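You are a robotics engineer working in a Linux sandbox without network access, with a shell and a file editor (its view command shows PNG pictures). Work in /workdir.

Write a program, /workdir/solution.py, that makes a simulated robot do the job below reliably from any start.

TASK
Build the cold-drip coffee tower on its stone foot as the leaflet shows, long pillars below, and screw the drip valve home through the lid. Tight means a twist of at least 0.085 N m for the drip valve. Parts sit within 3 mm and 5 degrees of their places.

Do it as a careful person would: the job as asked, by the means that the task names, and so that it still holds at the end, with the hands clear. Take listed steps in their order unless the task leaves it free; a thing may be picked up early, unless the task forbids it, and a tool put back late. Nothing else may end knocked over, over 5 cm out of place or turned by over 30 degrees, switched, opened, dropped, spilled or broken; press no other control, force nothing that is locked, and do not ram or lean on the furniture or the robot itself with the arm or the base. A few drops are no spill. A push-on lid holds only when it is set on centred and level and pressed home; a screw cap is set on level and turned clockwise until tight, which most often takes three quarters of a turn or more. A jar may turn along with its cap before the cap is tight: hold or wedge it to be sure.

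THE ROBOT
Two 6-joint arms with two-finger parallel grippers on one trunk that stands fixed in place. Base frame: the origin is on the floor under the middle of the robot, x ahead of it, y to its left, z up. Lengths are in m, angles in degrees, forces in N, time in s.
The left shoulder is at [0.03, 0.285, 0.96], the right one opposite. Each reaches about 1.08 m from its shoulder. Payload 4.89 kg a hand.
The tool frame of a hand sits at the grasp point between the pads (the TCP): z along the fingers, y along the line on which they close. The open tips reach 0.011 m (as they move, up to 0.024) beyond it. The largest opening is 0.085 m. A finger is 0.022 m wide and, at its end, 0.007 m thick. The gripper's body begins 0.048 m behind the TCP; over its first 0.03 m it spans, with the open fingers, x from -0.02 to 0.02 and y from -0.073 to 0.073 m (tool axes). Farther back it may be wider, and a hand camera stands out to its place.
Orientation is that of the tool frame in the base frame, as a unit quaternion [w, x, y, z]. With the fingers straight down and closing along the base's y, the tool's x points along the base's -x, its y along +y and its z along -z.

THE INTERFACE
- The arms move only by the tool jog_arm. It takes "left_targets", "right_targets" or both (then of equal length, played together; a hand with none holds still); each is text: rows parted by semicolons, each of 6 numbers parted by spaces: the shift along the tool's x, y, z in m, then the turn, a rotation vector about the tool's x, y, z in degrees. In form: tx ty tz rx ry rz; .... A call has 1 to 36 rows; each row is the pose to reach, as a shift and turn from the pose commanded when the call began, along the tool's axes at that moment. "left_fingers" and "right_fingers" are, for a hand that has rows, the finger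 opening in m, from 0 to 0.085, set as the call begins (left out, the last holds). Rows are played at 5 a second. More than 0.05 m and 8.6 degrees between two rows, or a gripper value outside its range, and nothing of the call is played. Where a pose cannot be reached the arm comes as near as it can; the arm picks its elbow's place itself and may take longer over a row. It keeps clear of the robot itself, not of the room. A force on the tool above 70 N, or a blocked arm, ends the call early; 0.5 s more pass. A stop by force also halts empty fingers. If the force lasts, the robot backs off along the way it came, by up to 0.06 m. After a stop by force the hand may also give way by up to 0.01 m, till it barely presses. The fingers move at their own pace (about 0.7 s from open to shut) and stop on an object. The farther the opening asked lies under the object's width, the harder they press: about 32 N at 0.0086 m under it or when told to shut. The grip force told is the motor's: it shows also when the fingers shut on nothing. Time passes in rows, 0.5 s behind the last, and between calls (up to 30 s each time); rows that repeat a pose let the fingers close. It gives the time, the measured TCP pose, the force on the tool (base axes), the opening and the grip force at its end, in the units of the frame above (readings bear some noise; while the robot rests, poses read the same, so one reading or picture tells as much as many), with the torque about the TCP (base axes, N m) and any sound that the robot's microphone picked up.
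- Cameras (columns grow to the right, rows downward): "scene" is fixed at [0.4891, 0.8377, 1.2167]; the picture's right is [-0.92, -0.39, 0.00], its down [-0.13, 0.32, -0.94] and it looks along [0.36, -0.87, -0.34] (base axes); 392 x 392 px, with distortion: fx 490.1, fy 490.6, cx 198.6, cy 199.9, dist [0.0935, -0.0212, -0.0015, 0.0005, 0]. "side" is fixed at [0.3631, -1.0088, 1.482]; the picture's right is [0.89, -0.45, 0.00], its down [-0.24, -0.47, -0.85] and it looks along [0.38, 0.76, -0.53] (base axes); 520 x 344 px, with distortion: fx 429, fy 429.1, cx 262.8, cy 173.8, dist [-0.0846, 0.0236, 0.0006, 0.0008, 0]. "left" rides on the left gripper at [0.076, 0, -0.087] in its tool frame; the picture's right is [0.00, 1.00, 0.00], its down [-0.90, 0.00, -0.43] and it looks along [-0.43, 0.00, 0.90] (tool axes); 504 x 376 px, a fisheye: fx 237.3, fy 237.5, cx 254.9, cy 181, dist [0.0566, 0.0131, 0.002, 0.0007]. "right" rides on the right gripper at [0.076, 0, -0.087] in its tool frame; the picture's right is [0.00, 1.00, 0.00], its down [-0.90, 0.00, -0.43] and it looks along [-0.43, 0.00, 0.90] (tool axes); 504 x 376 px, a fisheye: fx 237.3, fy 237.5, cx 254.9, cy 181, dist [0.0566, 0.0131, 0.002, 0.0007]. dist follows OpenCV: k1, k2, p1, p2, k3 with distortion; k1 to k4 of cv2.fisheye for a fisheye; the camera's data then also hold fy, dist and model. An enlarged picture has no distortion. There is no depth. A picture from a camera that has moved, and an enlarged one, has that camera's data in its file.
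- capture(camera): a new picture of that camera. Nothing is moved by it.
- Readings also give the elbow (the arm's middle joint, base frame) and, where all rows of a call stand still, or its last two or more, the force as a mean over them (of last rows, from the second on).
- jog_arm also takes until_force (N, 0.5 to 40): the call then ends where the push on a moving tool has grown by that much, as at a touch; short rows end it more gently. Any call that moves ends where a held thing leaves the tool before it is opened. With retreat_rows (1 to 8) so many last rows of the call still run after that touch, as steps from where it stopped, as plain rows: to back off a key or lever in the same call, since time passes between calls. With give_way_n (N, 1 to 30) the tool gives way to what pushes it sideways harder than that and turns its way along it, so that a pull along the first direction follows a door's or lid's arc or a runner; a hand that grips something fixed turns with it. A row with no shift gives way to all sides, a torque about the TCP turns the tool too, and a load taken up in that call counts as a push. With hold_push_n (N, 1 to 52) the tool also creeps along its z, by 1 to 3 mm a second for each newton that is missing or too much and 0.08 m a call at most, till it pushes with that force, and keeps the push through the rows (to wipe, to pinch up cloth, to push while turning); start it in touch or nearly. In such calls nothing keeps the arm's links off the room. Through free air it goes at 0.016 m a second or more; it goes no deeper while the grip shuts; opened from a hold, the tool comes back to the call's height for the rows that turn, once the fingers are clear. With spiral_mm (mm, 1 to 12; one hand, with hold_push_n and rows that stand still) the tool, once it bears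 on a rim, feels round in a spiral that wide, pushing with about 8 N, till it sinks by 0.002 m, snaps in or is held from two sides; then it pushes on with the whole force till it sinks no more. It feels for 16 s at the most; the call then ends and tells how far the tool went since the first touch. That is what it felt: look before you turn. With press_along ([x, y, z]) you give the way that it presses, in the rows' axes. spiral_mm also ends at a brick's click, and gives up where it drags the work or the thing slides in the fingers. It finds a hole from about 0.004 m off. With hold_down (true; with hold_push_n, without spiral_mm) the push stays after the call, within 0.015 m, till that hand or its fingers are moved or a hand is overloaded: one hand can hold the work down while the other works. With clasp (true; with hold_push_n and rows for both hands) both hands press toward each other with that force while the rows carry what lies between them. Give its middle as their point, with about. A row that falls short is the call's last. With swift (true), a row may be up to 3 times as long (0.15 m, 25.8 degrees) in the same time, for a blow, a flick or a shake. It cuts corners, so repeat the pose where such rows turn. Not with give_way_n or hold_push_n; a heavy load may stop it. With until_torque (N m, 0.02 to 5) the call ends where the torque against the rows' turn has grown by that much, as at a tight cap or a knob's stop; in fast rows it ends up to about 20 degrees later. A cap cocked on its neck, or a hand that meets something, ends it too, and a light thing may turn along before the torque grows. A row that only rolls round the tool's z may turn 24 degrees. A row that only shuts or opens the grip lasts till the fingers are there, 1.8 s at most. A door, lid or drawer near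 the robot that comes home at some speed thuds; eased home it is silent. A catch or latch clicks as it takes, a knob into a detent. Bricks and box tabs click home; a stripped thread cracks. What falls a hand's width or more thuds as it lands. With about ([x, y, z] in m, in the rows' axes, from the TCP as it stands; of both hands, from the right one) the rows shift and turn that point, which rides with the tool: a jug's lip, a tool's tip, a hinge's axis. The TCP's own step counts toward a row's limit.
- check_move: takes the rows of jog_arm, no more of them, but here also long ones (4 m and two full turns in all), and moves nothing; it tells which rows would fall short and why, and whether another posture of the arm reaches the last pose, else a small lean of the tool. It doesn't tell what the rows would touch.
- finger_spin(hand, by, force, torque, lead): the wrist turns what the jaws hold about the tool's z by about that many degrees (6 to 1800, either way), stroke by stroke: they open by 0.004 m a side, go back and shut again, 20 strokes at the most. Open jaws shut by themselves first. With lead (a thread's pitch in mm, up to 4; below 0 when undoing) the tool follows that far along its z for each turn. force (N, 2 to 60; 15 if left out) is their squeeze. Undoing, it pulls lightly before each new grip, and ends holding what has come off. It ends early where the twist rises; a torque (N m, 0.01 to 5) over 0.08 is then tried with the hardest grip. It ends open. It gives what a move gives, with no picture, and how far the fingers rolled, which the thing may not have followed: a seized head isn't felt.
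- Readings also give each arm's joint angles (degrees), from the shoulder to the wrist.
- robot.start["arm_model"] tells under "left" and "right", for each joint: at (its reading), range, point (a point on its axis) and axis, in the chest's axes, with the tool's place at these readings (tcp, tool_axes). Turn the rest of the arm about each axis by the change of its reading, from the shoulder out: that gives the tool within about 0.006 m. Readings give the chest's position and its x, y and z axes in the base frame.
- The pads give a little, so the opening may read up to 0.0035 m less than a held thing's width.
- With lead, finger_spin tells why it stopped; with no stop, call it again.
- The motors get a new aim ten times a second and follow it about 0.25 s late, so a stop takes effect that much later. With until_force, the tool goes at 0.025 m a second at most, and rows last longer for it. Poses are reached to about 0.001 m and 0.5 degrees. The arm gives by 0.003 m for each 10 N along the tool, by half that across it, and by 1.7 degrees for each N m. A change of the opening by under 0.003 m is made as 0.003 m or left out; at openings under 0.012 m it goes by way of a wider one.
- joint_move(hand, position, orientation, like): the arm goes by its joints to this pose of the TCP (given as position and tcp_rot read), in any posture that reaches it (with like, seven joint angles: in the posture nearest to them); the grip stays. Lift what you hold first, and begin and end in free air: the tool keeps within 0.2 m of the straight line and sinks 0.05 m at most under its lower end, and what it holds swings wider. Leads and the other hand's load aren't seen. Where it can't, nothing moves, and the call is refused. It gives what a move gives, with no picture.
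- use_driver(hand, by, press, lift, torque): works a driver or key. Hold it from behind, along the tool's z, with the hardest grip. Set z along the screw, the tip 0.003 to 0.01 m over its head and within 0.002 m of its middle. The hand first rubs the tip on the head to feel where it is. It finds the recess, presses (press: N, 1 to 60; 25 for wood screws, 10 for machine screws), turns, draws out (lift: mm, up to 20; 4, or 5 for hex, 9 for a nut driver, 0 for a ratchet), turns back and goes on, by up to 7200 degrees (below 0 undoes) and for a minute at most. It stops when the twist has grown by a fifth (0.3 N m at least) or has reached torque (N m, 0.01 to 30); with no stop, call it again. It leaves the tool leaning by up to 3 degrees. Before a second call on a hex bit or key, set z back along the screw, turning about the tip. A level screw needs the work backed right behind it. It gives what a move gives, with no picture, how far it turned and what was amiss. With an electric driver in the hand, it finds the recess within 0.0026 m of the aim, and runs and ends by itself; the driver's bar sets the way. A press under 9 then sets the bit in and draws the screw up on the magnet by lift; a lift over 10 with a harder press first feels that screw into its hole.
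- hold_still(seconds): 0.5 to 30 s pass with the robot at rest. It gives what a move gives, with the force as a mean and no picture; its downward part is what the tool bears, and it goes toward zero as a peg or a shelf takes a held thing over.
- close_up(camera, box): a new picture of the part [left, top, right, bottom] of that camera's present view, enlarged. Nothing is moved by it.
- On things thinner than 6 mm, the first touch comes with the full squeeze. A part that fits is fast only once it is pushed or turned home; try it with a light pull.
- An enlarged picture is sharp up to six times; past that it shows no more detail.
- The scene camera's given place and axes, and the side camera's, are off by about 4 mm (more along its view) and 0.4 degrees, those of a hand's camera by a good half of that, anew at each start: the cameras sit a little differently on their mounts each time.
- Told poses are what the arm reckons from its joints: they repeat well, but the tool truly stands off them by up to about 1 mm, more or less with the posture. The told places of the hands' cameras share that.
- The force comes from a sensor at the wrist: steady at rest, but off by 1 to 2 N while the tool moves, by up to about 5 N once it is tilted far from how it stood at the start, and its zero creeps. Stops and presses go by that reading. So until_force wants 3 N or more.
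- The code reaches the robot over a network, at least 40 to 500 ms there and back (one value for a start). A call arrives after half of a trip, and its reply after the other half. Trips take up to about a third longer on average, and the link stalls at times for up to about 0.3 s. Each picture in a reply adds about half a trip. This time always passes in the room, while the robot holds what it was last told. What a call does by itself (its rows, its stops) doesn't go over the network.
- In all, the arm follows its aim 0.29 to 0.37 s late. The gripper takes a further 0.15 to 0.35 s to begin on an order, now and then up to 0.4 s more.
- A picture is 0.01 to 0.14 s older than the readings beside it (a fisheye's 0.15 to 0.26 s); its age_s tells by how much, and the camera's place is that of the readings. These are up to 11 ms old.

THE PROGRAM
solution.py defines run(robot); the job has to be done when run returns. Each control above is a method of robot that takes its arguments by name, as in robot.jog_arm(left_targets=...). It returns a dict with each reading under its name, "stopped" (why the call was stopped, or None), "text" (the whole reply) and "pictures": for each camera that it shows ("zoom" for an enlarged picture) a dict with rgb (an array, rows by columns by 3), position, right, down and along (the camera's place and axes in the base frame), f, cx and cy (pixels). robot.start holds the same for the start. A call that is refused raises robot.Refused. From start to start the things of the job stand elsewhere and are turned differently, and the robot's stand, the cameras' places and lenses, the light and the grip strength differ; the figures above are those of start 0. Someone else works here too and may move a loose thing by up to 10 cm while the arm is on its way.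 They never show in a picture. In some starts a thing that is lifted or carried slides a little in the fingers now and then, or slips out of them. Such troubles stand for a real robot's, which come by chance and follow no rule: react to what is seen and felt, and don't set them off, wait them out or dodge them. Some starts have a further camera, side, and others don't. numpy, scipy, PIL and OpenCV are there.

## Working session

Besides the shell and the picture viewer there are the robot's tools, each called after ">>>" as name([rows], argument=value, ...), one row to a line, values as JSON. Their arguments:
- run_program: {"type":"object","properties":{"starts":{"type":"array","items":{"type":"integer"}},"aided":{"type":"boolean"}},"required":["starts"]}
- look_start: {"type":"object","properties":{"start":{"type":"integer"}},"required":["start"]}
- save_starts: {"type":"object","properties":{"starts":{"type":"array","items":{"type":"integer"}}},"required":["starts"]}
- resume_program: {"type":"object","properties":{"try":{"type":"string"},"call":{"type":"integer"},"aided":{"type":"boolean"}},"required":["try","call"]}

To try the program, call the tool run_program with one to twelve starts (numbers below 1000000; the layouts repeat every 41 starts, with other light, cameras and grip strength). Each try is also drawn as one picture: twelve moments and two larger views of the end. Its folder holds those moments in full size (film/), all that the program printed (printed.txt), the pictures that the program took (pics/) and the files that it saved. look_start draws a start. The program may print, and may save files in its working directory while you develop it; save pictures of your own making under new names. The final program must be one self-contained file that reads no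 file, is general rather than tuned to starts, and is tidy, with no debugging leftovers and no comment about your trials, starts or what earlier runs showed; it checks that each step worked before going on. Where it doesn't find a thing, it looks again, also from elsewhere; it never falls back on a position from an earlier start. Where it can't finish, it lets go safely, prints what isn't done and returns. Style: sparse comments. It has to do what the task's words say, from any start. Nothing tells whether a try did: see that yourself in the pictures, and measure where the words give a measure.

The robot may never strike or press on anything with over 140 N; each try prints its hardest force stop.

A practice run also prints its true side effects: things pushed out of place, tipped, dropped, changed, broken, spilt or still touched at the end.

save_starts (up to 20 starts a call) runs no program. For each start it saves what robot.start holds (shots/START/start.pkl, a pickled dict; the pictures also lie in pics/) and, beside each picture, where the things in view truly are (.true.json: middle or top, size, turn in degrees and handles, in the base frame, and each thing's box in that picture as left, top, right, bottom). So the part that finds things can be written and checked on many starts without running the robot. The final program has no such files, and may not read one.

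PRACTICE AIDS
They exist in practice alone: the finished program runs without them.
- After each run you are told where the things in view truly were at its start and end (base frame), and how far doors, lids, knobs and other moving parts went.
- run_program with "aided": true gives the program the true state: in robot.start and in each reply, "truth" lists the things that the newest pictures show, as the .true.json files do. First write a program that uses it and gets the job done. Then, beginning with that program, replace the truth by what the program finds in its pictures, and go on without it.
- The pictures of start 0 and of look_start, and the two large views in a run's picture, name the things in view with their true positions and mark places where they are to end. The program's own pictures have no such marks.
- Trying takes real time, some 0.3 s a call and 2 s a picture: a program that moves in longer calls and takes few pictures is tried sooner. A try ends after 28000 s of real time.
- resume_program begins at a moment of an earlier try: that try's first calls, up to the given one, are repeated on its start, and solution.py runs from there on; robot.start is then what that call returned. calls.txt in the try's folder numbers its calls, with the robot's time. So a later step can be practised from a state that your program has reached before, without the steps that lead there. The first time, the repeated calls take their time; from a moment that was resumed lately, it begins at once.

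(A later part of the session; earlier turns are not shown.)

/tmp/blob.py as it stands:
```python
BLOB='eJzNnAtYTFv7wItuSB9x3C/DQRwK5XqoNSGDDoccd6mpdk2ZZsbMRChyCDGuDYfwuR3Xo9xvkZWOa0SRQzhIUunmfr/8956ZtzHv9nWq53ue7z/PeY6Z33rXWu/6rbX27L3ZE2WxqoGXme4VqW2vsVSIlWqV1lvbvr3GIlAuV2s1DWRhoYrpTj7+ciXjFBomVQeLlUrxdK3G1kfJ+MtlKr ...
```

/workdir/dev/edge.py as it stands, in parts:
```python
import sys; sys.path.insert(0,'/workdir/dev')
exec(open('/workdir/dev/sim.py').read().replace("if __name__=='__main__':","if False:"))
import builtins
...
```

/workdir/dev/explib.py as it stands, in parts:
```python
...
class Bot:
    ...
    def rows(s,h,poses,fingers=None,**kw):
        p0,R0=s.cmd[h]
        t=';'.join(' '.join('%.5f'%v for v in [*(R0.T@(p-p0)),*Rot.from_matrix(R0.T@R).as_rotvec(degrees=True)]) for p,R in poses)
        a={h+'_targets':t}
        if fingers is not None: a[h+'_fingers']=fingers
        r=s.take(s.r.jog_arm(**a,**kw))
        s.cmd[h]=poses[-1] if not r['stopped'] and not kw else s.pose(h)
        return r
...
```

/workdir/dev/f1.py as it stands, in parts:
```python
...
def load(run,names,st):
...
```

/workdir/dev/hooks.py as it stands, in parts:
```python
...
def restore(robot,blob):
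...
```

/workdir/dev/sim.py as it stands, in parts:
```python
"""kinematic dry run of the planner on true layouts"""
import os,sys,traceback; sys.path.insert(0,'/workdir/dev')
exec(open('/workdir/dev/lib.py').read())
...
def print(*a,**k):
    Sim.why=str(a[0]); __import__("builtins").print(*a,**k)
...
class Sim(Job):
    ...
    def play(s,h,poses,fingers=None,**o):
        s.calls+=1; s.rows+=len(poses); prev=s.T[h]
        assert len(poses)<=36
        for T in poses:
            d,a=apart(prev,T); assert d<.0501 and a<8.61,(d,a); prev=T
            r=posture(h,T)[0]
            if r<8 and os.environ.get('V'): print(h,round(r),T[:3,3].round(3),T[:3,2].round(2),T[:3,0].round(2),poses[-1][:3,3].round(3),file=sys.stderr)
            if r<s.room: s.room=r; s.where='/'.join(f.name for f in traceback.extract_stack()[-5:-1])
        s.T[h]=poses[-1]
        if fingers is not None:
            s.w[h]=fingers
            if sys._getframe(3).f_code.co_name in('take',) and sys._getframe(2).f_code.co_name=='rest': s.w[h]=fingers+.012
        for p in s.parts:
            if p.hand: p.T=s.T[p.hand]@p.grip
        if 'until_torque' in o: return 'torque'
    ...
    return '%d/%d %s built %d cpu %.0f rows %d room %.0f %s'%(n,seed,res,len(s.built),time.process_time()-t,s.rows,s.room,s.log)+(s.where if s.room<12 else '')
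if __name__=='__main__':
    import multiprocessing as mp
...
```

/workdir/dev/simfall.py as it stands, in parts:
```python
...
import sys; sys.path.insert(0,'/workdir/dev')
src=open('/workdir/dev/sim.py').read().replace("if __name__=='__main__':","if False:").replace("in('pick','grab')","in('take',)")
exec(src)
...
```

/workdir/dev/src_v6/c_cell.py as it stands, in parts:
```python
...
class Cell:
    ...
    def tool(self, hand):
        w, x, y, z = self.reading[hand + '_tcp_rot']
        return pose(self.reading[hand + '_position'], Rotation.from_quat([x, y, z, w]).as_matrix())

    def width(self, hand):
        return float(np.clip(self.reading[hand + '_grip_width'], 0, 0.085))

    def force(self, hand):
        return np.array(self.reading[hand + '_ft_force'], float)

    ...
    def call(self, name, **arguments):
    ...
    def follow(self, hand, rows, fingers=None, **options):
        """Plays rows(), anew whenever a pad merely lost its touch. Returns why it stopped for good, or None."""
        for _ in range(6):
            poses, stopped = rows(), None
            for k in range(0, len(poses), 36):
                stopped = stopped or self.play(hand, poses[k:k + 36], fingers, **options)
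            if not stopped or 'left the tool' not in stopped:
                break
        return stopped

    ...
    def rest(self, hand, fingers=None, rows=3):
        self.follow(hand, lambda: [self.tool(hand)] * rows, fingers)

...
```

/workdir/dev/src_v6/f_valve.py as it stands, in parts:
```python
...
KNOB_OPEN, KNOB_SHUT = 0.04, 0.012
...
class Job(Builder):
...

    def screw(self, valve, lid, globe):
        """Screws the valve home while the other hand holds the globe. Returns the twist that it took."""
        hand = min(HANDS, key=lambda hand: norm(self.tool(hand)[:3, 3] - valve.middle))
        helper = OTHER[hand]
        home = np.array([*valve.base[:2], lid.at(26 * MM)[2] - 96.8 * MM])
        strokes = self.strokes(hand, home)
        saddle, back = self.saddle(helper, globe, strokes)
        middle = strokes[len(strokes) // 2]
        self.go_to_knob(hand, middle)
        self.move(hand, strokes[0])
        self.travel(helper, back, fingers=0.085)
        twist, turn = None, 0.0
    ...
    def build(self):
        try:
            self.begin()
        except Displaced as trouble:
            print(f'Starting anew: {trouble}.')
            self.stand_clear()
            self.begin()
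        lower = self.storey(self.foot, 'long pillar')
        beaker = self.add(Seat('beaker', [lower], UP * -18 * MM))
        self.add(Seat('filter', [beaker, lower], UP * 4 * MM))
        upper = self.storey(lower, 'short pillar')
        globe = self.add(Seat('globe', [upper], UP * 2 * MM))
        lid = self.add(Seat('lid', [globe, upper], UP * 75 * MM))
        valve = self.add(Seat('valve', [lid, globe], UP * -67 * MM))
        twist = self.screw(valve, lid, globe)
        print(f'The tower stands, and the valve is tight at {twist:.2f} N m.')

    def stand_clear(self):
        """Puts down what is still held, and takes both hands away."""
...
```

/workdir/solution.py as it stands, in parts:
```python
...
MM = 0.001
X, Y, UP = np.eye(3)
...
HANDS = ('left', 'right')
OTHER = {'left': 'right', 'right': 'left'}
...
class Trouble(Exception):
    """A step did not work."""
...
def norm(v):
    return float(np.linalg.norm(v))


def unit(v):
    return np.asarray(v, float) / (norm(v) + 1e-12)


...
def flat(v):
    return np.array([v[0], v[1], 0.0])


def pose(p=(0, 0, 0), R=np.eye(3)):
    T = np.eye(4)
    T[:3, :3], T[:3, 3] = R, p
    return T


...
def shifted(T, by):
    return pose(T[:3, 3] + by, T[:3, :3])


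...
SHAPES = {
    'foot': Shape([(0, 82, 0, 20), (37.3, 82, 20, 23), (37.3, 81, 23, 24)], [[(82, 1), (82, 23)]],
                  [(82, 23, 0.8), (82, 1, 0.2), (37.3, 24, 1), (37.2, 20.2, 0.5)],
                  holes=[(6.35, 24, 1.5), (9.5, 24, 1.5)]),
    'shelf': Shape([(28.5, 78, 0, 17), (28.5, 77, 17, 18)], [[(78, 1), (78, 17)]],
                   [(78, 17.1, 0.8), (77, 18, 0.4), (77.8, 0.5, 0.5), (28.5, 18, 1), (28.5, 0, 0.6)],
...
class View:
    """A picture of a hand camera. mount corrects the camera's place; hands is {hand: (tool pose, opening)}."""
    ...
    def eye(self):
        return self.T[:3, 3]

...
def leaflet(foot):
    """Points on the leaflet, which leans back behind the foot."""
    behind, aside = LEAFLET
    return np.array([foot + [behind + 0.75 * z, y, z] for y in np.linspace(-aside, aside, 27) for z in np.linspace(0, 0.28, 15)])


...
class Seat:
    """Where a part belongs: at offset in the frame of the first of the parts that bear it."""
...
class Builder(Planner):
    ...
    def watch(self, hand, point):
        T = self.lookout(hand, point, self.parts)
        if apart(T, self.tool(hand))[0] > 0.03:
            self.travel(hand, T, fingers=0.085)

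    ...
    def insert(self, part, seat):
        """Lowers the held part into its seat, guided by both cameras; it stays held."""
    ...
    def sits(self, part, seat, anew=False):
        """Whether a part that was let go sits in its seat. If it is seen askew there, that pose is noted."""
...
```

>>> run_program(starts=[86,87,88,89,90,91,92,93,94,95,96,97], aided=false)

```text
start 86: the program ran to its end; ended at 935 s after 468 calls; force stops 0; side effects: none; picture: runs/033_start86/film.png
truly, at the start (base frame, m): tower foot middle [0.785, -0.08, 0.752], turned -90.0 degrees; long pillar middle [0.895, -0.245, 0.812], turned -90.0 degrees; long pillar middle [0.895, -0.315, 0.812], turned -90.0 degrees; long pillar middle [0.895, -0.385, 0.812], turned -90.0 degrees; ring shelf middle [0.782, 0.13, 0.757], turned -90.0 degrees; short pillar middle [0.83, -0.245, 0.795], turned -90.0 degrees; short pillar middle [0.83, -0.315, 0.795], turned -90.0 degrees; short pillar middle [0.83, -0.385, 0.795], turned -90.0 degrees; ring shelf middle [0.918, 0.262, 0.757], turned -90.0 degrees; coffee carafe middle [0.765, 0.266, 0.791], turned 78.0 degrees; grounds beaker middle [0.744, -0.255, 0.786], turned -90.0 degrees; stemmed filter middle [0.742, -0.355, 0.793], turned -90.0 degrees; water globe middle [0.951, 0.019, 0.785], turned 146.0 degrees; globe lid middle [0.958, -0.342, 0.753], turned -89.0 degrees; drip valve middle [0.742, -0.45, 0.803], turned 90.0 degrees; pillar board middle [0.81, -0.355, 0.756], turned -90.0 degrees
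truly, at the end (base frame, m): tower foot middle [0.785, -0.08, 0.752], turned -90.0 degrees; long pillar middle [0.847, -0.079, 0.819], turned -54.0 degrees; long pillar middle [0.754, -0.026, 0.819], turned -6.0 degrees; long pillar middle [0.754, -0.133, 0.819], turned -54.0 degrees; ring shelf middle [0.785, -0.079, 0.883], turned -90.0 degrees; short pillar middle [0.847, -0.08, 0.929], turned -67.0 degrees; short pillar middle [0.754, -0.026, 0.929], turned -90.0 degrees; short pillar middle [0.754, -0.133, 0.929], turned -66.0 degrees; ring shelf middle [0.785, -0.079, 0.976], turned -90.0 degrees; coffee carafe middle [0.785, -0.08, 0.803], turned 54.0 degrees; grounds beaker middle [0.785, -0.08, 0.894], turned -78.0 degrees; stemmed filter middle [0.785, -0.08, 0.905], turned -66.0 degrees; water globe middle [0.784, -0.079, 1.01], turned 156.0 degrees; globe lid middle [0.783, -0.079, 1.057], turned -68.0 degrees; drip valve middle [0.784, -0.079, 1.029], turned 111.0 degrees
The beaker stopped short of its seat; trying again.
The tower stands, and the valve is tight at 0.24 N m.

start 87: the program ran to its end; ended at 1254 s after 540 calls; force stops 0; side effects: none; picture: runs/033_start87/film.png
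truly, at the start (base frame, m): tower foot middle [0.785, -0.03, 0.752], turned -90.0 degrees; long pillar middle [0.895, -0.195, 0.812], turned -90.0 degrees; long pillar middle [0.895, -0.265, 0.812], turned -90.0 degrees; long pillar middle [0.895, -0.335, 0.812], turned -90.0 degrees; ring shelf middle [0.771, 0.178, 0.757], turned -93.0 degrees; short pillar middle [0.83, -0.195, 0.795], turned -90.0 degrees; short pillar middle [0.83, -0.265, 0.795], turned -90.0 degrees; short pillar middle [0.83, -0.335, 0.795], turned -90.0 degrees; ring shelf middle [0.962, 0.374, 0.757], turned 104.0 degrees; coffee carafe middle [0.762, 0.34, 0.791], turned 148.0 degrees; grounds beaker middle [0.744, -0.205, 0.786], turned -90.0 degrees; stemmed filter middle [0.967, -0.26, 0.785], turned -38.0 degrees; water globe middle [0.948, 0.049, 0.781], turned 19.0 degrees; globe lid middle [0.915, -0.403, 0.761], turned 157.0 degrees; drip valve middle [0.742, -0.4, 0.803], turned 90.0 degrees; wide glassware board middle [0.843, 0.24, 0.744], turned -93.0 degrees
truly, at the end (base frame, m): tower foot middle [0.785, -0.03, 0.752], turned -90.0 degrees; long pillar middle [0.847, -0.029, 0.819], turned -66.0 degrees; long pillar middle [0.754, 0.024, 0.819], turned -6.0 degrees; long pillar middle [0.754, -0.083, 0.819], turned -44.0 degrees; ring shelf middle [0.785, -0.029, 0.883], turned -90.0 degrees; short pillar middle [0.847, -0.029, 0.929], turned -66.0 degrees; short pillar middle [0.754, 0.024, 0.929], turned -78.0 degrees; short pillar middle [0.755, -0.083, 0.929], turned -78.0 degrees; ring shelf middle [0.785, -0.029, 0.976], turned 30.0 degrees; coffee carafe middle [0.785, -0.03, 0.803], turned 124.0 degrees; grounds beaker middle [0.785, -0.03, 0.894], turned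 -78.0 degrees; stemmed filter middle [0.785, -0.03, 0.905], turned -27.0 degrees; water globe middle [0.786, -0.028, 1.01], turned 19.0 degrees; globe lid middle [0.786, -0.028, 1.057], turned -177.0 degrees; drip valve middle [0.786, -0.028, 1.029], turned 116.0 degrees
Trying again: the long pillar slipped out of the fingers.
The beaker stopped short of its seat; trying again.
Trying again: the left arm finds no free way.
Trying again: the globe slipped out of the fingers.
The tower stands, and the valve is tight at 0.22 N m.

start 88: the program ran to its end; ended at 1128 s after 576 calls; force stops 0; side effects: none; picture: runs/033_start88/film.png
truly, at the start (base frame, m): tower foot middle [0.785, -0.13, 0.752], turned -90.0 degrees; long pillar middle [0.895, -0.295, 0.812], turned -90.0 degrees; long pillar middle [0.895, -0.365, 0.812], turned -90.0 degrees; long pillar middle [0.895, -0.435, 0.812], turned -90.0 degrees; ring shelf middle [0.787, 0.101, 0.757], turned -91.0 degrees; short pillar middle [0.83, -0.295, 0.795], turned -90.0 degrees; short pillar middle [0.83, -0.365, 0.795], turned -90.0 degrees; short pillar middle [0.83, -0.435, 0.795], turned -90.0 degrees; ring shelf middle [0.925, 0.231, 0.757], turned -91.0 degrees; coffee carafe middle [0.721, 0.266, 0.791], turned 22.0 degrees; grounds beaker middle [0.744, -0.305, 0.786], turned -90.0 degrees; stemmed filter middle [0.809, -0.494, 0.793], turned 132.0 degrees; water globe middle [0.946, -0.157, 0.781], turned 123.0 degrees; globe lid middle [0.906, -0.52, 0.761], turned -98.0 degrees; drip valve middle [0.742, -0.5, 0.803], turned 90.0 degrees; pillar board middle [0.81, -0.405, 0.756], turned -90.0 degrees
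truly, at the end (base frame, m): tower foot middle [0.785, -0.13, 0.752], turned -90.0 degrees; long pillar middle [0.847, -0.13, 0.819], turned -66.0 degrees; long pillar middle [0.753, -0.076, 0.819], turned -6.0 degrees; long pillar middle [0.753, -0.184, 0.819], turned -54.0 degrees; ring shelf middle [0.784, -0.13, 0.883], turned -90.0 degrees; short pillar middle [0.846, -0.13, 0.93], turned -65.0 degrees; short pillar middle [0.753, -0.076, 0.929], turned -78.0 degrees; short pillar middle [0.753, -0.184, 0.93], turned -66.0 degrees; ring shelf middle [0.784, -0.13, 0.976], turned -90.0 degrees; coffee carafe middle [0.785, -0.129, 0.803], turned -2.0 degrees; grounds beaker middle [0.785, -0.131, 0.894], turned -77.0 degrees; stemmed filter middle [0.785, -0.13, 0.905], turned 155.0 degrees; water globe middle [0.784, -0.13, 1.01], turned 76.0 degrees; globe lid middle [0.784, -0.131, 1.057], turned -67.0 degrees; drip valve middle [0.784, -0.13, 1.029], turned 128.0 degrees
Trying again: the shelf is no longer where it was.
The tower stands, and the valve is tight at 0.17 N m.

start 89: the program ran to its end; ended at 1228 s after 567 calls; force stops 0; side effects: none; picture: runs/033_start89/film.png
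truly, at the start (base frame, m): tower foot middle [0.835, -0.08, 0.752], turned -90.0 degrees; long pillar middle [0.945, -0.245, 0.812], turned -90.0 degrees; long pillar middle [0.945, -0.315, 0.812], turned -90.0 degrees; long pillar middle [0.945, -0.385, 0.812], turned -90.0 degrees; ring shelf middle [0.821, 0.138, 0.757], turned -94.0 degrees; short pillar middle [0.88, -0.245, 0.795], turned -90.0 degrees; short pillar middle [0.88, -0.315, 0.795], turned -90.0 degrees; short pillar middle [0.88, -0.385, 0.795], turned -90.0 degrees; ring shelf middle [0.966, 0.261, 0.757], turned -94.0 degrees; coffee carafe middle [0.819, 0.326, 0.791], turned -26.0 degrees; grounds beaker middle [0.794, -0.255, 0.786], turned -90.0 degrees; stemmed filter middle [1.018, -0.335, 0.785], turned -72.0 degrees; water globe middle [0.99, 0.022, 0.786], turned 179.0 degrees; globe lid middle [0.969, -0.448, 0.761], turned -36.0 degrees; drip valve middle [0.792, -0.45, 0.803], turned 90.0 degrees; pillar board middle [0.86, -0.355, 0.756], turned -90.0 degrees
truly, at the end (base frame, m): tower foot middle [0.835, -0.08, 0.752], turned -90.0 degrees; long pillar middle [0.897, -0.08, 0.819], turned -56.0 degrees; long pillar middle [0.804, -0.027, 0.819], turned -8.0 degrees; long pillar middle [0.804, -0.134, 0.819], turned -44.0 degrees; ring shelf middle [0.835, -0.081, 0.883], turned -90.0 degrees; short pillar middle [0.897, -0.081, 0.929], turned -67.0 degrees; short pillar middle [0.804, -0.027, 0.929], turned -92.0 degrees; short pillar middle [0.804, -0.135, 0.929], turned -67.0 degrees; ring shelf middle [0.835, -0.081, 0.976], turned -90.0 degrees; coffee carafe middle [0.834, -0.08, 0.803], turned -50.0 degrees; grounds beaker middle [0.835, -0.081, 0.894], turned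 -78.0 degrees; stemmed filter middle [0.835, -0.08, 0.905], turned -48.0 degrees; water globe middle [0.836, -0.081, 1.01], turned 172.0 degrees; globe lid middle [0.835, -0.081, 1.057], turned -40.0 degrees; drip valve middle [0.836, -0.081, 1.03], turned 107.0 degrees
Not finished: the right arm was stopped: stopped in row 2 (left hand): the held thing left the tool; the commanded pose is now the measured one. Still to be set: nothing. The valve is not known to be tight and home.

start 90: the program ran to its end; ended at 1246 s after 539 calls; force stops 0; side effects: none; picture: runs/033_start90/film.png
truly, at the start (base frame, m): tower foot middle [0.785, 0.07, 0.752], turned -90.0 degrees; long pillar middle [0.895, -0.095, 0.812], turned -90.0 degrees; long pillar middle [0.895, -0.165, 0.812], turned -90.0 degrees; long pillar middle [0.895, -0.235, 0.812], turned -90.0 degrees; ring shelf middle [0.782, 0.279, 0.757], turned -90.0 degrees; short pillar middle [0.83, -0.095, 0.795], turned -90.0 degrees; short pillar middle [0.83, -0.165, 0.795], turned -90.0 degrees; short pillar middle [0.83, -0.235, 0.795], turned -90.0 degrees; ring shelf middle [0.918, 0.411, 0.757], turned -90.0 degrees; coffee carafe middle [0.728, 0.448, 0.791], turned 36.0 degrees; grounds beaker middle [0.744, -0.105, 0.786], turned -90.0 degrees; stemmed filter middle [0.742, -0.205, 0.793], turned -90.0 degrees; water globe middle [0.951, 0.146, 0.781], turned 109.0 degrees; globe lid middle [0.968, -0.159, 0.753], turned -154.0 degrees; drip valve middle [0.742, -0.3, 0.803], turned 90.0 degrees; pillar board middle [0.81, -0.205, 0.756], turned -90.0 degrees
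truly, at the end (base frame, m): tower foot middle [0.785, 0.07, 0.752], turned -90.0 degrees; long pillar middle [0.847, 0.07, 0.819], turned -107.0 degrees; long pillar middle [0.754, 0.124, 0.819], turned -42.0 degrees; long pillar middle [0.754, 0.016, 0.819], turned -66.0 degrees; ring shelf middle [0.785, 0.07, 0.883], turned -90.0 degrees; short pillar middle [0.847, 0.07, 0.929], turned -102.0 degrees; short pillar middle [0.754, 0.124, 0.929], turned -6.0 degrees; short pillar middle [0.754, 0.017, 0.929], turned -62.0 degrees; ring shelf middle [0.784, 0.07, 0.976], turned -90.0 degrees; coffee carafe middle [0.785, 0.07, 0.803], turned 12.0 degrees; grounds beaker middle [0.784, 0.07, 0.894], turned -102.0 degrees; stemmed filter middle [0.784, 0.069, 0.905], turned -66.0 degrees; water globe middle [0.785, 0.07, 1.01], turned 134.0 degrees; globe lid middle [0.785, 0.069, 1.057], turned -130.0 degrees; drip valve middle [0.785, 0.07, 1.029], turned 114.0 degrees
Trying again: the beaker is no longer where it was.
Trying again: the fingers did not close on the short pillar.
Trying again: the short pillar slipped out of the fingers.
The tower stands, and the valve is tight at 0.27 N m.

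start 91: the program ran to its end; ended at 1290 s after 518 calls; force stops 0; side effects: none; picture: runs/033_start91/film.png
truly, at the start (base frame, m): tower foot middle [0.785, -0.03, 0.752], turned -90.0 degrees; long pillar middle [0.895, -0.195, 0.812], turned -90.0 degrees; long pillar middle [0.895, -0.265, 0.812], turned -90.0 degrees; long pillar middle [0.895, -0.335, 0.812], turned -90.0 degrees; ring shelf middle [0.773, 0.186, 0.757], turned -90.0 degrees; short pillar middle [0.83, -0.195, 0.795], turned -90.0 degrees; short pillar middle [0.83, -0.265, 0.795], turned -90.0 degrees; short pillar middle [0.83, -0.335, 0.795], turned -90.0 degrees; ring shelf middle [0.908, 0.319, 0.757], turned -90.0 degrees; coffee carafe middle [0.724, 0.343, 0.791], turned -169.0 degrees; grounds beaker middle [0.744, -0.205, 0.786], turned -90.0 degrees; stemmed filter middle [0.725, -0.34, 0.793], turned 99.0 degrees; water globe middle [0.938, -0.027, 0.781], turned -15.0 degrees; globe lid middle [0.862, -0.436, 0.761], turned -76.0 degrees; drip valve middle [0.742, -0.4, 0.803], turned 90.0 degrees; wide glassware board middle [0.841, 0.252, 0.744], turned -90.0 degrees
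truly, at the end (base frame, m): tower foot middle [0.785, -0.03, 0.752], turned -90.0 degrees; long pillar middle [0.847, -0.031, 0.819], turned -66.0 degrees; long pillar middle [0.754, -0.084, 0.819], turned 130.0 degrees; long pillar middle [0.755, 0.024, 0.819], turned -7.0 degrees; ring shelf middle [0.785, -0.03, 0.883], turned -91.0 degrees; short pillar middle [0.847, -0.032, 0.93], turned -67.0 degrees; short pillar middle [0.755, 0.024, 0.929], turned -92.0 degrees; short pillar middle [0.753, -0.084, 0.929], turned -79.0 degrees; ring shelf middle [0.785, -0.031, 0.976], turned -92.0 degrees; coffee carafe middle [0.785, -0.029, 0.803], turned 167.0 degrees; grounds beaker middle [0.785, -0.03, 0.894], turned -79.0 degrees; stemmed filter middle [0.785, -0.03, 0.905], turned 147.0 degrees; water globe middle [0.785, -0.03, 1.01], turned -34.0 degrees; globe lid middle [0.784, -0.03, 1.057], turned -73.0 degrees; drip valve middle [0.785, -0.03, 1.029], turned 107.0 degrees
Trying again: the long pillar slipped out of the fingers.
The tower stands, and the valve is tight at 0.20 N m.

start 92: the program ran to its end; ended at 1111 s after 524 calls; force stops 0; side effects: none; picture: runs/033_start92/film.png
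truly, at the start (base frame, m): tower foot middle [0.785, 0.02, 0.752], turned -90.0 degrees; long pillar middle [0.895, -0.145, 0.812], turned -90.0 degrees; long pillar middle [0.895, -0.215, 0.812], turned -90.0 degrees; long pillar middle [0.895, -0.285, 0.812], turned -90.0 degrees; ring shelf middle [0.771, 0.241, 0.757], turned -94.0 degrees; short pillar middle [0.83, -0.145, 0.795], turned -90.0 degrees; short pillar middle [0.83, -0.215, 0.795], turned -90.0 degrees; short pillar middle [0.83, -0.285, 0.795], turned -90.0 degrees; ring shelf middle [0.88, 0.415, 0.757], turned -3.0 degrees; coffee carafe middle [0.712, 0.386, 0.791], turned -17.0 degrees; grounds beaker middle [0.744, -0.155, 0.786], turned -90.0 degrees; stemmed filter middle [0.97, -0.183, 0.785], turned 41.0 degrees; water globe middle [0.935, 0.197, 0.789], turned -94.0 degrees; globe lid middle [0.966, -0.369, 0.753], turned 63.0 degrees; drip valve middle [0.742, -0.35, 0.803], turned 90.0 degrees; pillar board middle [0.81, -0.255, 0.756], turned -90.0 degrees
truly, at the end (base frame, m): tower foot middle [0.785, 0.02, 0.752], turned -90.0 degrees; long pillar middle [0.847, 0.02, 0.819], turned -100.0 degrees; long pillar middle [0.754, 0.074, 0.819], turned 5.0 degrees; long pillar middle [0.753, -0.034, 0.819], turned -66.0 degrees; ring shelf middle [0.784, 0.02, 0.883], turned -90.0 degrees; short pillar middle [0.846, 0.02, 0.93], turned -65.0 degrees; short pillar middle [0.753, 0.074, 0.929], turned -6.0 degrees; short pillar middle [0.753, -0.033, 0.93], turned -78.0 degrees; ring shelf middle [0.784, 0.021, 0.976], turned -90.0 degrees; coffee carafe middle [0.785, 0.02, 0.803], turned -48.0 degrees; grounds beaker middle [0.785, 0.021, 0.894], turned -78.0 degrees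; stemmed filter middle [0.784, 0.021, 0.905], turned 66.0 degrees; water globe middle [0.783, 0.021, 1.01], turned -109.0 degrees; globe lid middle [0.783, 0.021, 1.057], turned 97.0 degrees; drip valve middle [0.783, 0.021, 1.029], turned 124.0 degrees
Trying again: the fingers met something on their way to the shelf.
Trying again: the shelf slipped out of the fingers.
The tower stands, and the valve is tight at 0.20 N m.

start 93: the program ran to its end; ended at 1039 s after 492 calls; force stops 0; side effects: none; picture: runs/033_start93/film.png
truly, at the start (base frame, m): tower foot middle [0.785, 0.02, 0.752], turned -90.0 degrees; long pillar middle [0.895, -0.145, 0.812], turned -90.0 degrees; long pillar middle [0.895, -0.215, 0.812], turned -90.0 degrees; long pillar middle [0.895, -0.285, 0.812], turned -90.0 degrees; ring shelf middle [0.782, 0.229, 0.757], turned -90.0 degrees; short pillar middle [0.83, -0.145, 0.795], turned -90.0 degrees; short pillar middle [0.83, -0.215, 0.795], turned -90.0 degrees; short pillar middle [0.83, -0.285, 0.795], turned -90.0 degrees; ring shelf middle [0.948, 0.432, 0.757], turned 172.0 degrees; coffee carafe middle [0.742, 0.42, 0.791], turned 12.0 degrees; grounds beaker middle [0.744, -0.155, 0.786], turned -90.0 degrees; stemmed filter middle [0.963, -0.216, 0.785], turned 82.0 degrees; water globe middle [0.952, 0.078, 0.781], turned 39.0 degrees; globe lid middle [0.845, -0.389, 0.761], turned 127.0 degrees; drip valve middle [0.742, -0.35, 0.803], turned 90.0 degrees; wide glassware board middle [0.85, 0.295, 0.744], turned -90.0 degrees
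truly, at the end (base frame, m): tower foot middle [0.785, 0.02, 0.752], turned -90.0 degrees; long pillar middle [0.846, 0.02, 0.819], turned -101.0 degrees; long pillar middle [0.754, 0.074, 0.819], turned 6.0 degrees; long pillar middle [0.754, -0.034, 0.819], turned -65.0 degrees; ring shelf middle [0.785, 0.02, 0.883], turned -90.0 degrees; short pillar middle [0.846, 0.021, 0.929], turned -66.0 degrees; short pillar middle [0.753, 0.074, 0.929], turned -6.0 degrees; short pillar middle [0.754, -0.034, 0.929], turned -77.0 degrees; ring shelf middle [0.784, 0.021, 0.976], turned 151.0 degrees; coffee carafe middle [0.785, 0.019, 0.803], turned -12.0 degrees; grounds beaker middle [0.785, 0.02, 0.894], turned -77.0 degrees; stemmed filter middle [0.785, 0.021, 0.905], turned 107.0 degrees; water globe middle [0.785, 0.021, 1.01], turned 6.0 degrees; globe lid middle [0.785, 0.02, 1.057], turned 155.0 degrees; drip valve middle [0.785, 0.021, 1.029], turned 129.0 degrees
Trying again: the fingers did not close on the globe.
The tower stands, and the valve is tight at 0.23 N m.

start 94: the program ran to its end; ended at 942 s after 465 calls; force stops 0; side effects: none; picture: runs/033_start94/film.png
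truly, at the start (base frame, m): tower foot middle [0.785, -0.03, 0.752], turned -90.0 degrees; long pillar middle [0.895, -0.195, 0.812], turned -90.0 degrees; long pillar middle [0.895, -0.265, 0.812], turned -90.0 degrees; long pillar middle [0.895, -0.335, 0.812], turned -90.0 degrees; ring shelf middle [0.782, 0.179, 0.757], turned -90.0 degrees; short pillar middle [0.83, -0.195, 0.795], turned -90.0 degrees; short pillar middle [0.83, -0.265, 0.795], turned -90.0 degrees; short pillar middle [0.83, -0.335, 0.795], turned -90.0 degrees; ring shelf middle [0.895, 0.374, 0.757], turned -108.0 degrees; coffee carafe middle [0.711, 0.367, 0.791], turned 132.0 degrees; grounds beaker middle [0.744, -0.205, 0.786], turned -90.0 degrees; stemmed filter middle [0.94, -0.441, 0.789], turned 54.0 degrees; water globe middle [0.951, 0.124, 0.789], turned 56.0 degrees; globe lid middle [0.964, -0.238, 0.753], turned 91.0 degrees; drip valve middle [0.742, -0.4, 0.803], turned 90.0 degrees; pillar board middle [0.81, -0.305, 0.756], turned -90.0 degrees
truly, at the end (base frame, m): tower foot middle [0.785, -0.03, 0.752], turned -90.0 degrees; long pillar middle [0.847, -0.03, 0.819], turned -66.0 degrees; long pillar middle [0.754, 0.024, 0.819], turned -6.0 degrees; long pillar middle [0.754, -0.084, 0.819], turned -54.0 degrees; ring shelf middle [0.785, -0.03, 0.883], turned -90.0 degrees; short pillar middle [0.847, -0.031, 0.929], turned -66.0 degrees; short pillar middle [0.754, 0.024, 0.929], turned -90.0 degrees; short pillar middle [0.753, -0.084, 0.929], turned -79.0 degrees; ring shelf middle [0.785, -0.03, 0.976], turned -91.0 degrees; coffee carafe middle [0.784, -0.03, 0.803], turned 97.0 degrees; grounds beaker middle [0.785, -0.03, 0.894], turned -78.0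 degrees; stemmed filter middle [0.784, -0.03, 0.905], turned 77.0 degrees; water globe middle [0.785, -0.031, 1.01], turned 43.0 degrees; globe lid middle [0.785, -0.031, 1.057], turned 114.0 degrees; drip valve middle [0.785, -0.031, 1.029], turned 114.0 degrees
The tower stands, and the valve is tight at 0.20 N m.

start 95: the program ran to its end; ended at 1082 s after 532 calls; force stops 0; side effects: none; picture: runs/033_start95/film.png
truly, at the start (base frame, m): tower foot middle [0.785, -0.03, 0.752], turned -90.0 degrees; long pillar middle [0.895, -0.195, 0.812], turned -90.0 degrees; long pillar middle [0.895, -0.265, 0.812], turned -90.0 degrees; long pillar middle [0.895, -0.335, 0.812], turned -90.0 degrees; ring shelf middle [0.771, 0.172, 0.757], turned -91.0 degrees; short pillar middle [0.83, -0.195, 0.795], turned -90.0 degrees; short pillar middle [0.83, -0.265, 0.795], turned -90.0 degrees; short pillar middle [0.83, -0.335, 0.795], turned -90.0 degrees; ring shelf middle [0.909, 0.301, 0.757], turned -91.0 degrees; coffee carafe middle [0.762, 0.368, 0.791], turned 167.0 degrees; grounds beaker middle [0.744, -0.205, 0.786], turned -90.0 degrees; stemmed filter middle [0.742, -0.305, 0.793], turned -90.0 degrees; water globe middle [0.936, 0.137, 0.789], turned -91.0 degrees; globe lid middle [0.949, -0.355, 0.753], turned 2.0 degrees; drip valve middle [0.742, -0.4, 0.803], turned 90.0 degrees; wide glassware board middle [0.84, 0.236, 0.744], turned -91.0 degrees
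truly, at the end (base frame, m): tower foot middle [0.785, -0.03, 0.752], turned -90.0 degrees; long pillar middle [0.847, -0.029, 0.819], turned -58.0 degrees; long pillar middle [0.754, 0.025, 0.819], turned -6.0 degrees; long pillar middle [0.754, -0.083, 0.819], turned -42.0 degrees; ring shelf middle [0.785, -0.029, 0.883], turned -90.0 degrees; short pillar middle [0.847, -0.029, 0.929], turned -54.0 degrees; short pillar middle [0.753, 0.025, 0.93], turned -91.0 degrees; short pillar middle [0.753, -0.083, 0.929], turned -78.0 degrees; ring shelf middle [0.784, -0.029, 0.976], turned -90.0 degrees; coffee carafe middle [0.784, -0.029, 0.803], turned 131.0 degrees; grounds beaker middle [0.785, -0.029, 0.894], turned -78.0 degrees; stemmed filter middle [0.784, -0.029, 0.905], turned -78.0 degrees; water globe middle [0.784, -0.028, 1.01], turned -117.0 degrees; globe lid middle [0.784, -0.028, 1.057], turned 22.0 degrees; drip valve middle [0.784, -0.028, 1.029], turned 118.0 degrees
The tower stands, and the valve is tight at 0.18 N m.

start 96: the program ran to its end; ended at 996 s after 481 calls; force stops 0; side effects: none; picture: runs/033_start96/film.png
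truly, at the start (base frame, m): tower foot middle [0.785, -0.03, 0.752], turned -90.0 degrees; long pillar middle [0.895, -0.195, 0.812], turned -90.0 degrees; long pillar middle [0.895, -0.265, 0.812], turned -90.0 degrees; long pillar middle [0.895, -0.335, 0.812], turned -90.0 degrees; ring shelf middle [0.782, 0.179, 0.757], turned -90.0 degrees; short pillar middle [0.83, -0.195, 0.795], turned -90.0 degrees; short pillar middle [0.83, -0.265, 0.795], turned -90.0 degrees; short pillar middle [0.83, -0.335, 0.795], turned -90.0 degrees; ring shelf middle [0.941, 0.379, 0.757], turned 63.0 degrees; coffee carafe middle [0.751, 0.325, 0.791], turned 82.0 degrees; grounds beaker middle [0.744, -0.205, 0.786], turned -90.0 degrees; stemmed filter middle [0.742, -0.305, 0.793], turned -90.0 degrees; water globe middle [0.955, 0.097, 0.789], turned -148.0 degrees; globe lid middle [0.888, -0.41, 0.761], turned 28.0 degrees; drip valve middle [0.742, -0.4, 0.803], turned 90.0 degrees; pillar board middle [0.81, -0.305, 0.756], turned -90.0 degrees
truly, at the end (base frame, m): tower foot middle [0.785, -0.03, 0.752], turned -90.0 degrees; long pillar middle [0.847, -0.03, 0.819], turned -66.0 degrees; long pillar middle [0.754, 0.024, 0.819], turned -6.0 degrees; long pillar middle [0.754, -0.083, 0.819], turned -54.0 degrees; ring shelf middle [0.785, -0.029, 0.883], turned -90.0 degrees; short pillar middle [0.847, -0.029, 0.929], turned -66.0 degrees; short pillar middle [0.754, 0.025, 0.929], turned -91.0 degrees; short pillar middle [0.753, -0.083, 0.929], turned -79.0 degrees; ring shelf middle [0.784, -0.029, 0.976], turned 30.0 degrees; coffee carafe middle [0.786, -0.03, 0.803], turned 58.0 degrees; grounds beaker middle [0.785, -0.029, 0.894], turned -103.0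 degrees; stemmed filter middle [0.784, -0.029, 0.905], turned -77.0 degrees; water globe middle [0.784, -0.029, 1.01], turned -161.0 degrees; globe lid middle [0.784, -0.029, 1.057], turned 38.0 degrees; drip valve middle [0.784, -0.029, 1.029], turned 113.0 degrees
Trying again: the beaker is no longer where it was.
The tower stands, and the valve is tight at 0.23 N m.

start 97: the program ran to its end; ended at 1031 s after 502 calls; force stops 0; side effects: none; picture: runs/033_start97/film.png
truly, at the start (base frame, m): tower foot middle [0.785, -0.03, 0.752], turned -90.0 degrees; long pillar middle [0.895, -0.195, 0.812], turned -90.0 degrees; long pillar middle [0.895, -0.265, 0.812], turned -90.0 degrees; long pillar middle [0.895, -0.335, 0.812], turned -90.0 degrees; ring shelf middle [0.782, 0.179, 0.757], turned -90.0 degrees; short pillar middle [0.83, -0.195, 0.795], turned -90.0 degrees; short pillar middle [0.83, -0.265, 0.795], turned -90.0 degrees; short pillar middle [0.83, -0.335, 0.795], turned -90.0 degrees; ring shelf middle [0.918, 0.311, 0.757], turned -90.0 degrees; coffee carafe middle [0.749, 0.306, 0.791], turned -179.0 degrees; grounds beaker middle [0.744, -0.205, 0.786], turned -90.0 degrees; stemmed filter middle [0.846, -0.422, 0.793], turned 73.0 degrees; water globe middle [0.966, 0.072, 0.786], turned 174.0 degrees; globe lid middle [0.96, -0.288, 0.753], turned 76.0 degrees; drip valve middle [0.742, -0.4, 0.803], turned 90.0 degrees; pillar board middle [0.81, -0.305, 0.756], turned -90.0 degrees
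truly, at the end (base frame, m): tower foot middle [0.785, -0.03, 0.752], turned -90.0 degrees; long pillar middle [0.847, -0.031, 0.819], turned -66.0 degrees; long pillar middle [0.754, 0.024, 0.819], turned -6.0 degrees; long pillar middle [0.753, -0.084, 0.819], turned -55.0 degrees; ring shelf middle [0.785, -0.03, 0.883], turned -91.0 degrees; short pillar middle [0.847, -0.032, 0.929], turned -68.0 degrees; short pillar middle [0.755, 0.024, 0.929], turned -80.0 degrees; short pillar middle [0.753, -0.083, 0.929], turned -79.0 degrees; ring shelf middle [0.785, -0.03, 0.976], turned -92.0 degrees; coffee carafe middle [0.784, -0.03, 0.803], turned 157.0 degrees; grounds beaker middle [0.785, -0.031, 0.894], turned -79.0 degrees; stemmed filter middle [0.785, -0.031, 0.905], turned 96.0 degrees; water globe middle [0.784, -0.03, 1.01], turned -179.0 degrees; globe lid middle [0.784, -0.03, 1.057], turned 83.0 degrees; drip valve middle [0.784, -0.03, 1.029], turned 110.0 degrees
The long pillar stopped short of its seat; trying again.
Trying again: the lid is no longer where it was.
The tower stands, and the valve is tight at 0.23 N m.
```

```bash
cd /workdir; cp solution.py dev/solution_033.py; cp -r src dev/src_v7; tail -125 runs/033_start89/calls.txt | awk '{printf "%s:%s:%s ", $1,$2,substr($4,1,4)}'; echo; ls runs/033_start89/pics | tail -4; cat runs/033_start89/printed.txt
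```

```text
443:941.4:jog_ 444:942.9:jog_ 445:948.5:jog_ 446:949.8:jog_ 447:953.0:jog_ 448:954.5:jog_ 449:956.9:jog_ 450:960.1:jog_ 451:962.3:jog_ 452:964.6:jog_ 453:966.7:jog_ 454:968.7:jog_ 455:970.0:jog_ 456:972.6:jog_ 457:975.0:jog_ 458:977.1:jog_ 459:979.6:jog_ 460:981.2:jog_ 461:984.0:jog_ 462:985.9:jog_ 463:988.5:jog_ 464:991.5:jog_ 465:993.3:jog_ 466:994.8:jog_ 467:996.9:jog_ 468:998.9:jog_ 469:999.7:jog_ 470:1001.6:jog_ 471:1004.4:jog_ 472:1006.4:jog_ 473:1008.9:jog_ 474:1011.2:jog_ 475:1012.9:jog_ 476:1015.7:jog_ 477:1017.7:jog_ 478:1019.7:jog_ 479:1021.0:jog_ 480:1022.6:jog_ 481:1024.8:jog_ 482:1030.6:jog_ 483:1031.8:jog_ 484:1033.1:jog_ 485:1034.7:jog_ 486:1036.8:jog_ 487:1039.2:jog_ 488:1041.1:jog_ 489:1047.1:jog_ 490:1049.6:jog_ 491:1055.6:jog_ 492:1057.1:jog_ 493:1058.6:jog_ 494:1060.1:jog_ 495:1063.4:jog_ 496:1066.1:jog_ 497:1069.2:jog_ 498:1071.0:jog_ 499:1072.3:jog_ 500:1074.5:jog_ 501:1077.2:jog_ 502:1079.6:jog_ 503:1080.7:jog_ 504:1083.1:jog_ 505:1085.0:jog_ 506:1087.5:jog_ 507:1089.7:jog_ 508:1091.8:jog_ 509:1093.0:jog_ 510:1094.9:jog_ 511:1095.8:jog_ 512:1099.3:jog_ 513:1102.0:jog_ 514:1103.9:jog_ 515:1105.7:jog_ 516:1108.3:jog_ 517:1109.6:jog_ 518:1112.0:jog_ 519:1114.4:jog_ 520:1116.8:jog_ 521:1118.5:jog_ 522:1120.5:jog_ 523:1123.4:jog_ 524:1125.5:jog_ 525:1128.1:jog_ 526:1130.4:jog_ 527:1131.2:jog_ 528:1135.2:jog_ 529:1136.8:jog_ 530:1139.5:jog_ 531:1141.9:jog_ 532:1144.3:jog_ 533:1146.2:jog_ 534:1148.5:jog_ 535:1150.6:jog_ 536:1152.3:jog_ 537:1153.9:jog_ 538:1155.2:jog_ 539:1158.7:jog_ 540:1161.4:jog_ 541:1162.9:jog_ 542:1165.7:jog_ 543:1167.8:jog_ 544:1169.7:jog_ 545:1174.7:jog_ 546:1176.8:jog_ 547:1178.3:jog_ 548:1179.6:jog_ 549:1181.3:jog_ 550:1183.5:jog_ 551:1185.5:jog_ 552:1188.0:jog_ 553:1189.0:jog_ 554:1190.9:jog_ 555:1193.5:jog_ 556:1196.1:jog_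 557:1198.1:jog_ 558:1200.5:jog_ 559:1202.1:jog_ 560:1203.8:jog_ 561:1205.8:jog_ 562:1208.9:jog_ 563:1211.0:jog_ 564:1212.6:jog_ 565:1219.5:jog_ 566:1221.2:jog_ 567:1227.5:jog_ 
441_zoom.json
441_zoom.png
442_zoom.json
442_zoom.png
Not finished: the right arm was stopped: stopped in row 2 (left hand): the held thing left the tool; the commanded pose is now the measured one. Still to be set: nothing. The valve is not known to be tight and home.
```

View /workdir/runs/033_start89/film.png

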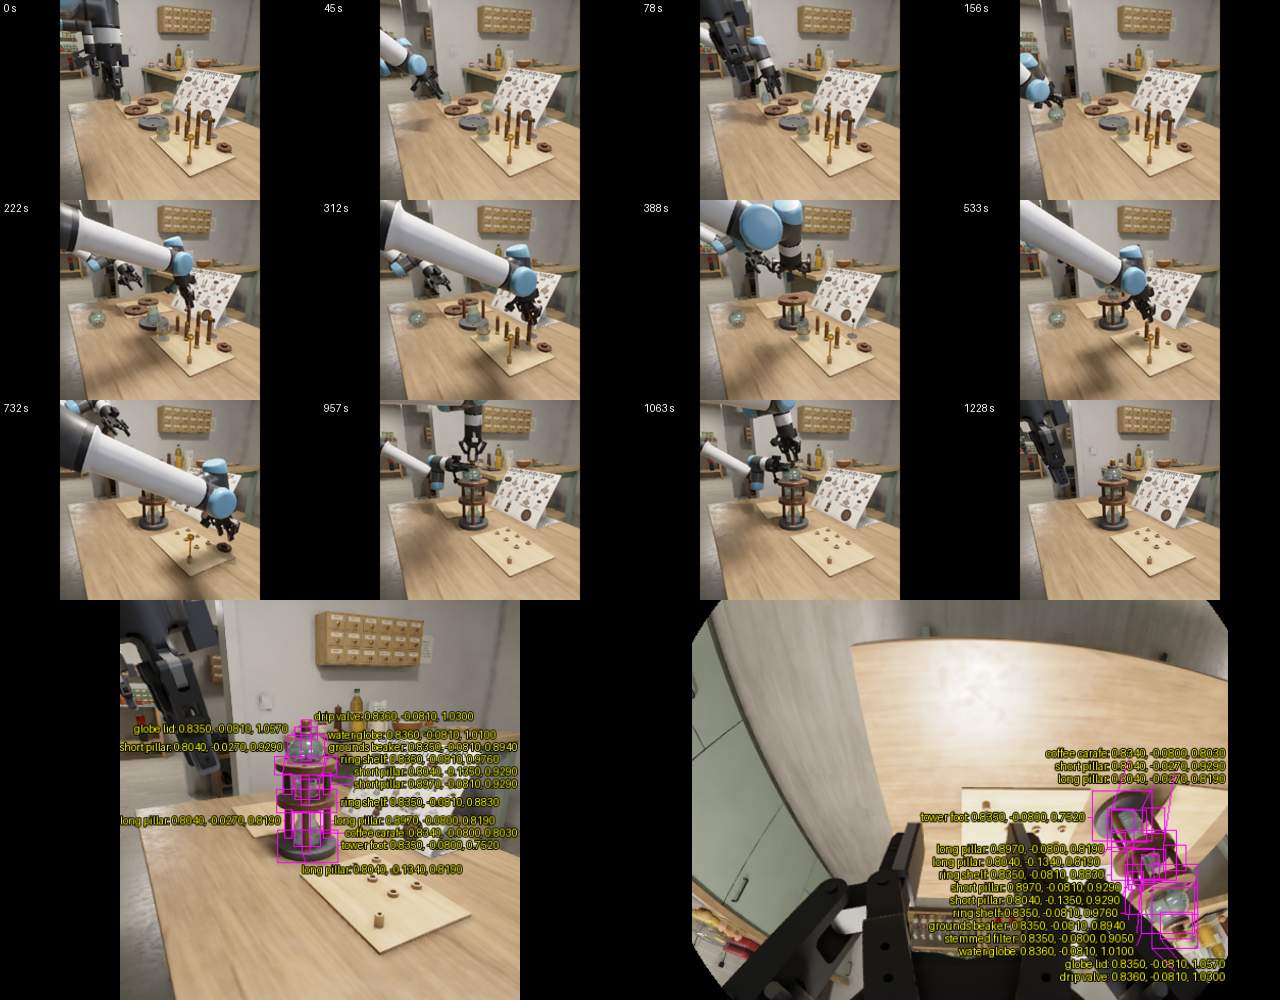

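```bash
cd /workdir; export OMP_NUM_THREADS=1 OPENBLAS_NUM_THREADS=1
python3 - <<'E'
p='src/c_cell.py'; s=open(p).read()
old='''        for _ in range(6):
            poses, stopped = rows(), None'''
assert old in s
s=s.replace(old,old.replace('range(6)','range(20)')); open(p,'w').write(s)
p='src/f_valve.py'; s=open(p).read()
old='''    def screw(self, valve, lid, globe):
        """Screws the valve home while the other hand holds the globe. Returns the twist that it took."""
        hand = min(HANDS, key=lambda hand: norm(self.tool(hand)[:3, 3] - valve.middle))
'''
new='''    def fasten(self, valve, lid, globe):
        """Screws the valve home, after a new look and with a new hold whenever that goes wrong."""
        hand = min(HANDS, key=lambda hand: norm(self.tool(hand)[:3, 3] - valve.middle))
        for attempts_left in (2, 1, 0):
            try:
                return self.screw(hand, valve, lid, globe)
            except Trouble as trouble:
                if not attempts_left:
                    raise
                print(f'Trying again: {trouble}.')
            self.watch(OTHER[hand], lid.base)
            self.sits(valve, Seat('valve', [lid, globe], UP * -69 * MM))

    def screw(self, hand, valve, lid, globe):
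        """Turns the valve tight while the other hand holds the globe. Returns the twist that it took."""
'''
assert old in s
s=s.replace(old,new).replace("twist = self.screw(valve, lid, globe)","twist = self.fasten(valve, lid, globe)")
open(p,'w').write(s)
E
./mk.sh; diff dev/solution_033.py solution.py
cat > dev/retry.py <<'E'
import sys; sys.path.insert(0,'/workdir/dev')
exec(open('/workdir/dev/sim.py').read().replace("if __name__=='__main__':","if False:").replace("in('pick','grab')","in('take',)"))
class S(Sim):
    k=0
    def tighten(s,*a):
        s.k+=1
        if s.k<3: raise Trouble('test')
        return .2
for n in (7,30):
    s=S(n); s.build(); s.stand_clear()
E
python3 dev/retry.py; cat runs/033_start89/pics/000_left.json | tr -d ' \n' | cut -c1-500; echo
python3 - <<'E'
exec(open('/workdir/dev/lib.py').read())
import json,zlib,base64
L=[('foot',.835,-.08,.752),('long pillar',.897,-.08,.819),('long pillar',.804,-.027,.819),('long pillar',.804,-.134,.819),('shelf',.835,-.081,.883),('short pillar',.897,-.081,.929),('short pillar',.804,-.027,.929),('short pillar',.804,-.135,.929),('shelf',.835,-.081,.976),('carafe',.834,-.08,.803),('beaker',.835,-.081,.894),('filter',.835,-.08,.905),('globe',.836,-.081,1.01),('lid',.835,-.081,1.057),('valve',.836,-.081,1.03)]
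st=dict(parts=[(k,pose([x,y,z-SHAPES[k].height/2]),0.,None,None,True) for k,x,y,z in L],order=list(range(1,15)),mount={h:np.eye(4) for h in HANDS},fixtures=leaflet(np.array([.835,-.08,.74])),n=552,lens={h:json.load(open(f'/workdir/runs/033_start89/pics/000_{h}.json')) for h in HANDS})
open('/tmp/blob.py','w').write('BLOB=%r\n'%base64.b64encode(zlib.compress(pickle.dumps(st))).decode())
c=dict(st['lens']['left'],rgb=np.zeros((376,504,3),np.uint8)); print(View(c,'left',np.eye(4),{}).focal)
E
cat > dev/r7.py <<'E'
def run(robot):
    j=restore(robot,BLOB); j.call('hold_still',seconds=.5); globe,lid,valve=j.parts[-3:]
    T=shifted(j.tool('left'),UP*.006); print('# left F',f1(j.force('left'),1),f1(T[:3,2],1),j.width('left'),j.width('right'))
    def saddle(*a): del j.saddle; return T,shifted(T,-.09*unit(flat(T[:3,2])))
    def knob(*a): del j.go_to_knob
    def trav(*a,**k): del j.travel
    def bear(*a): del j.bear_down
    j.saddle,j.go_to_knob,j.travel,j.bear_down=saddle,knob,trav,bear
    j.rest('right',KNOB_OPEN,rows=4)
    print('Twist %.2f'%j.fasten(valve,lid,globe)); j.stand_clear()
E
```

```text
684c684
<         for _ in range(6):
---
>         for _ in range(20):
1613,1614c1613,1614
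<     def screw(self, valve, lid, globe):
<         """Screws the valve home while the other hand holds the globe. Returns the twist that it took."""
---
>     def fasten(self, valve, lid, globe):
>         """Screws the valve home, after a new look and with a new hold whenever that goes wrong."""
1615a1616,1627
>         for attempts_left in (2, 1, 0):
>             try:
>                 return self.screw(hand, valve, lid, globe)
>             except Trouble as trouble:
>                 if not attempts_left:
>                     raise
>                 print(f'Trying again: {trouble}.')
>             self.watch(OTHER[hand], lid.base)
>             self.sits(valve, Seat('valve', [lid, globe], UP * -69 * MM))
> 
>     def screw(self, hand, valve, lid, globe):
>         """Turns the valve tight while the other hand holds the globe. Returns the twist that it took."""
1688c1700
<         twist = self.screw(valve, lid, globe)
---
>         twist = self.fasten(valve, lid, globe)
Trying again: test.
Trying again: test.
The tower stands, and the valve is tight at 0.20 N m.
Trying again: test.
Trying again: test.
The tower stands, and the valve is tight at 0.20 N m.
{"position":[0.5243,0.1361,1.0942],"right":[-0.0014,1.0,0.0009],"down":[0.9021,0.0008,0.4316],"along":[0.4316,0.0014,-0.9021],"f":237.3,"cx":254.9,"cy":181.0,"fy":237.5,"dist":[0.0566,0.0131,0.002,0.0007],"model":"fisheye","age_s":0.249}

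[237.3 237.5]
```

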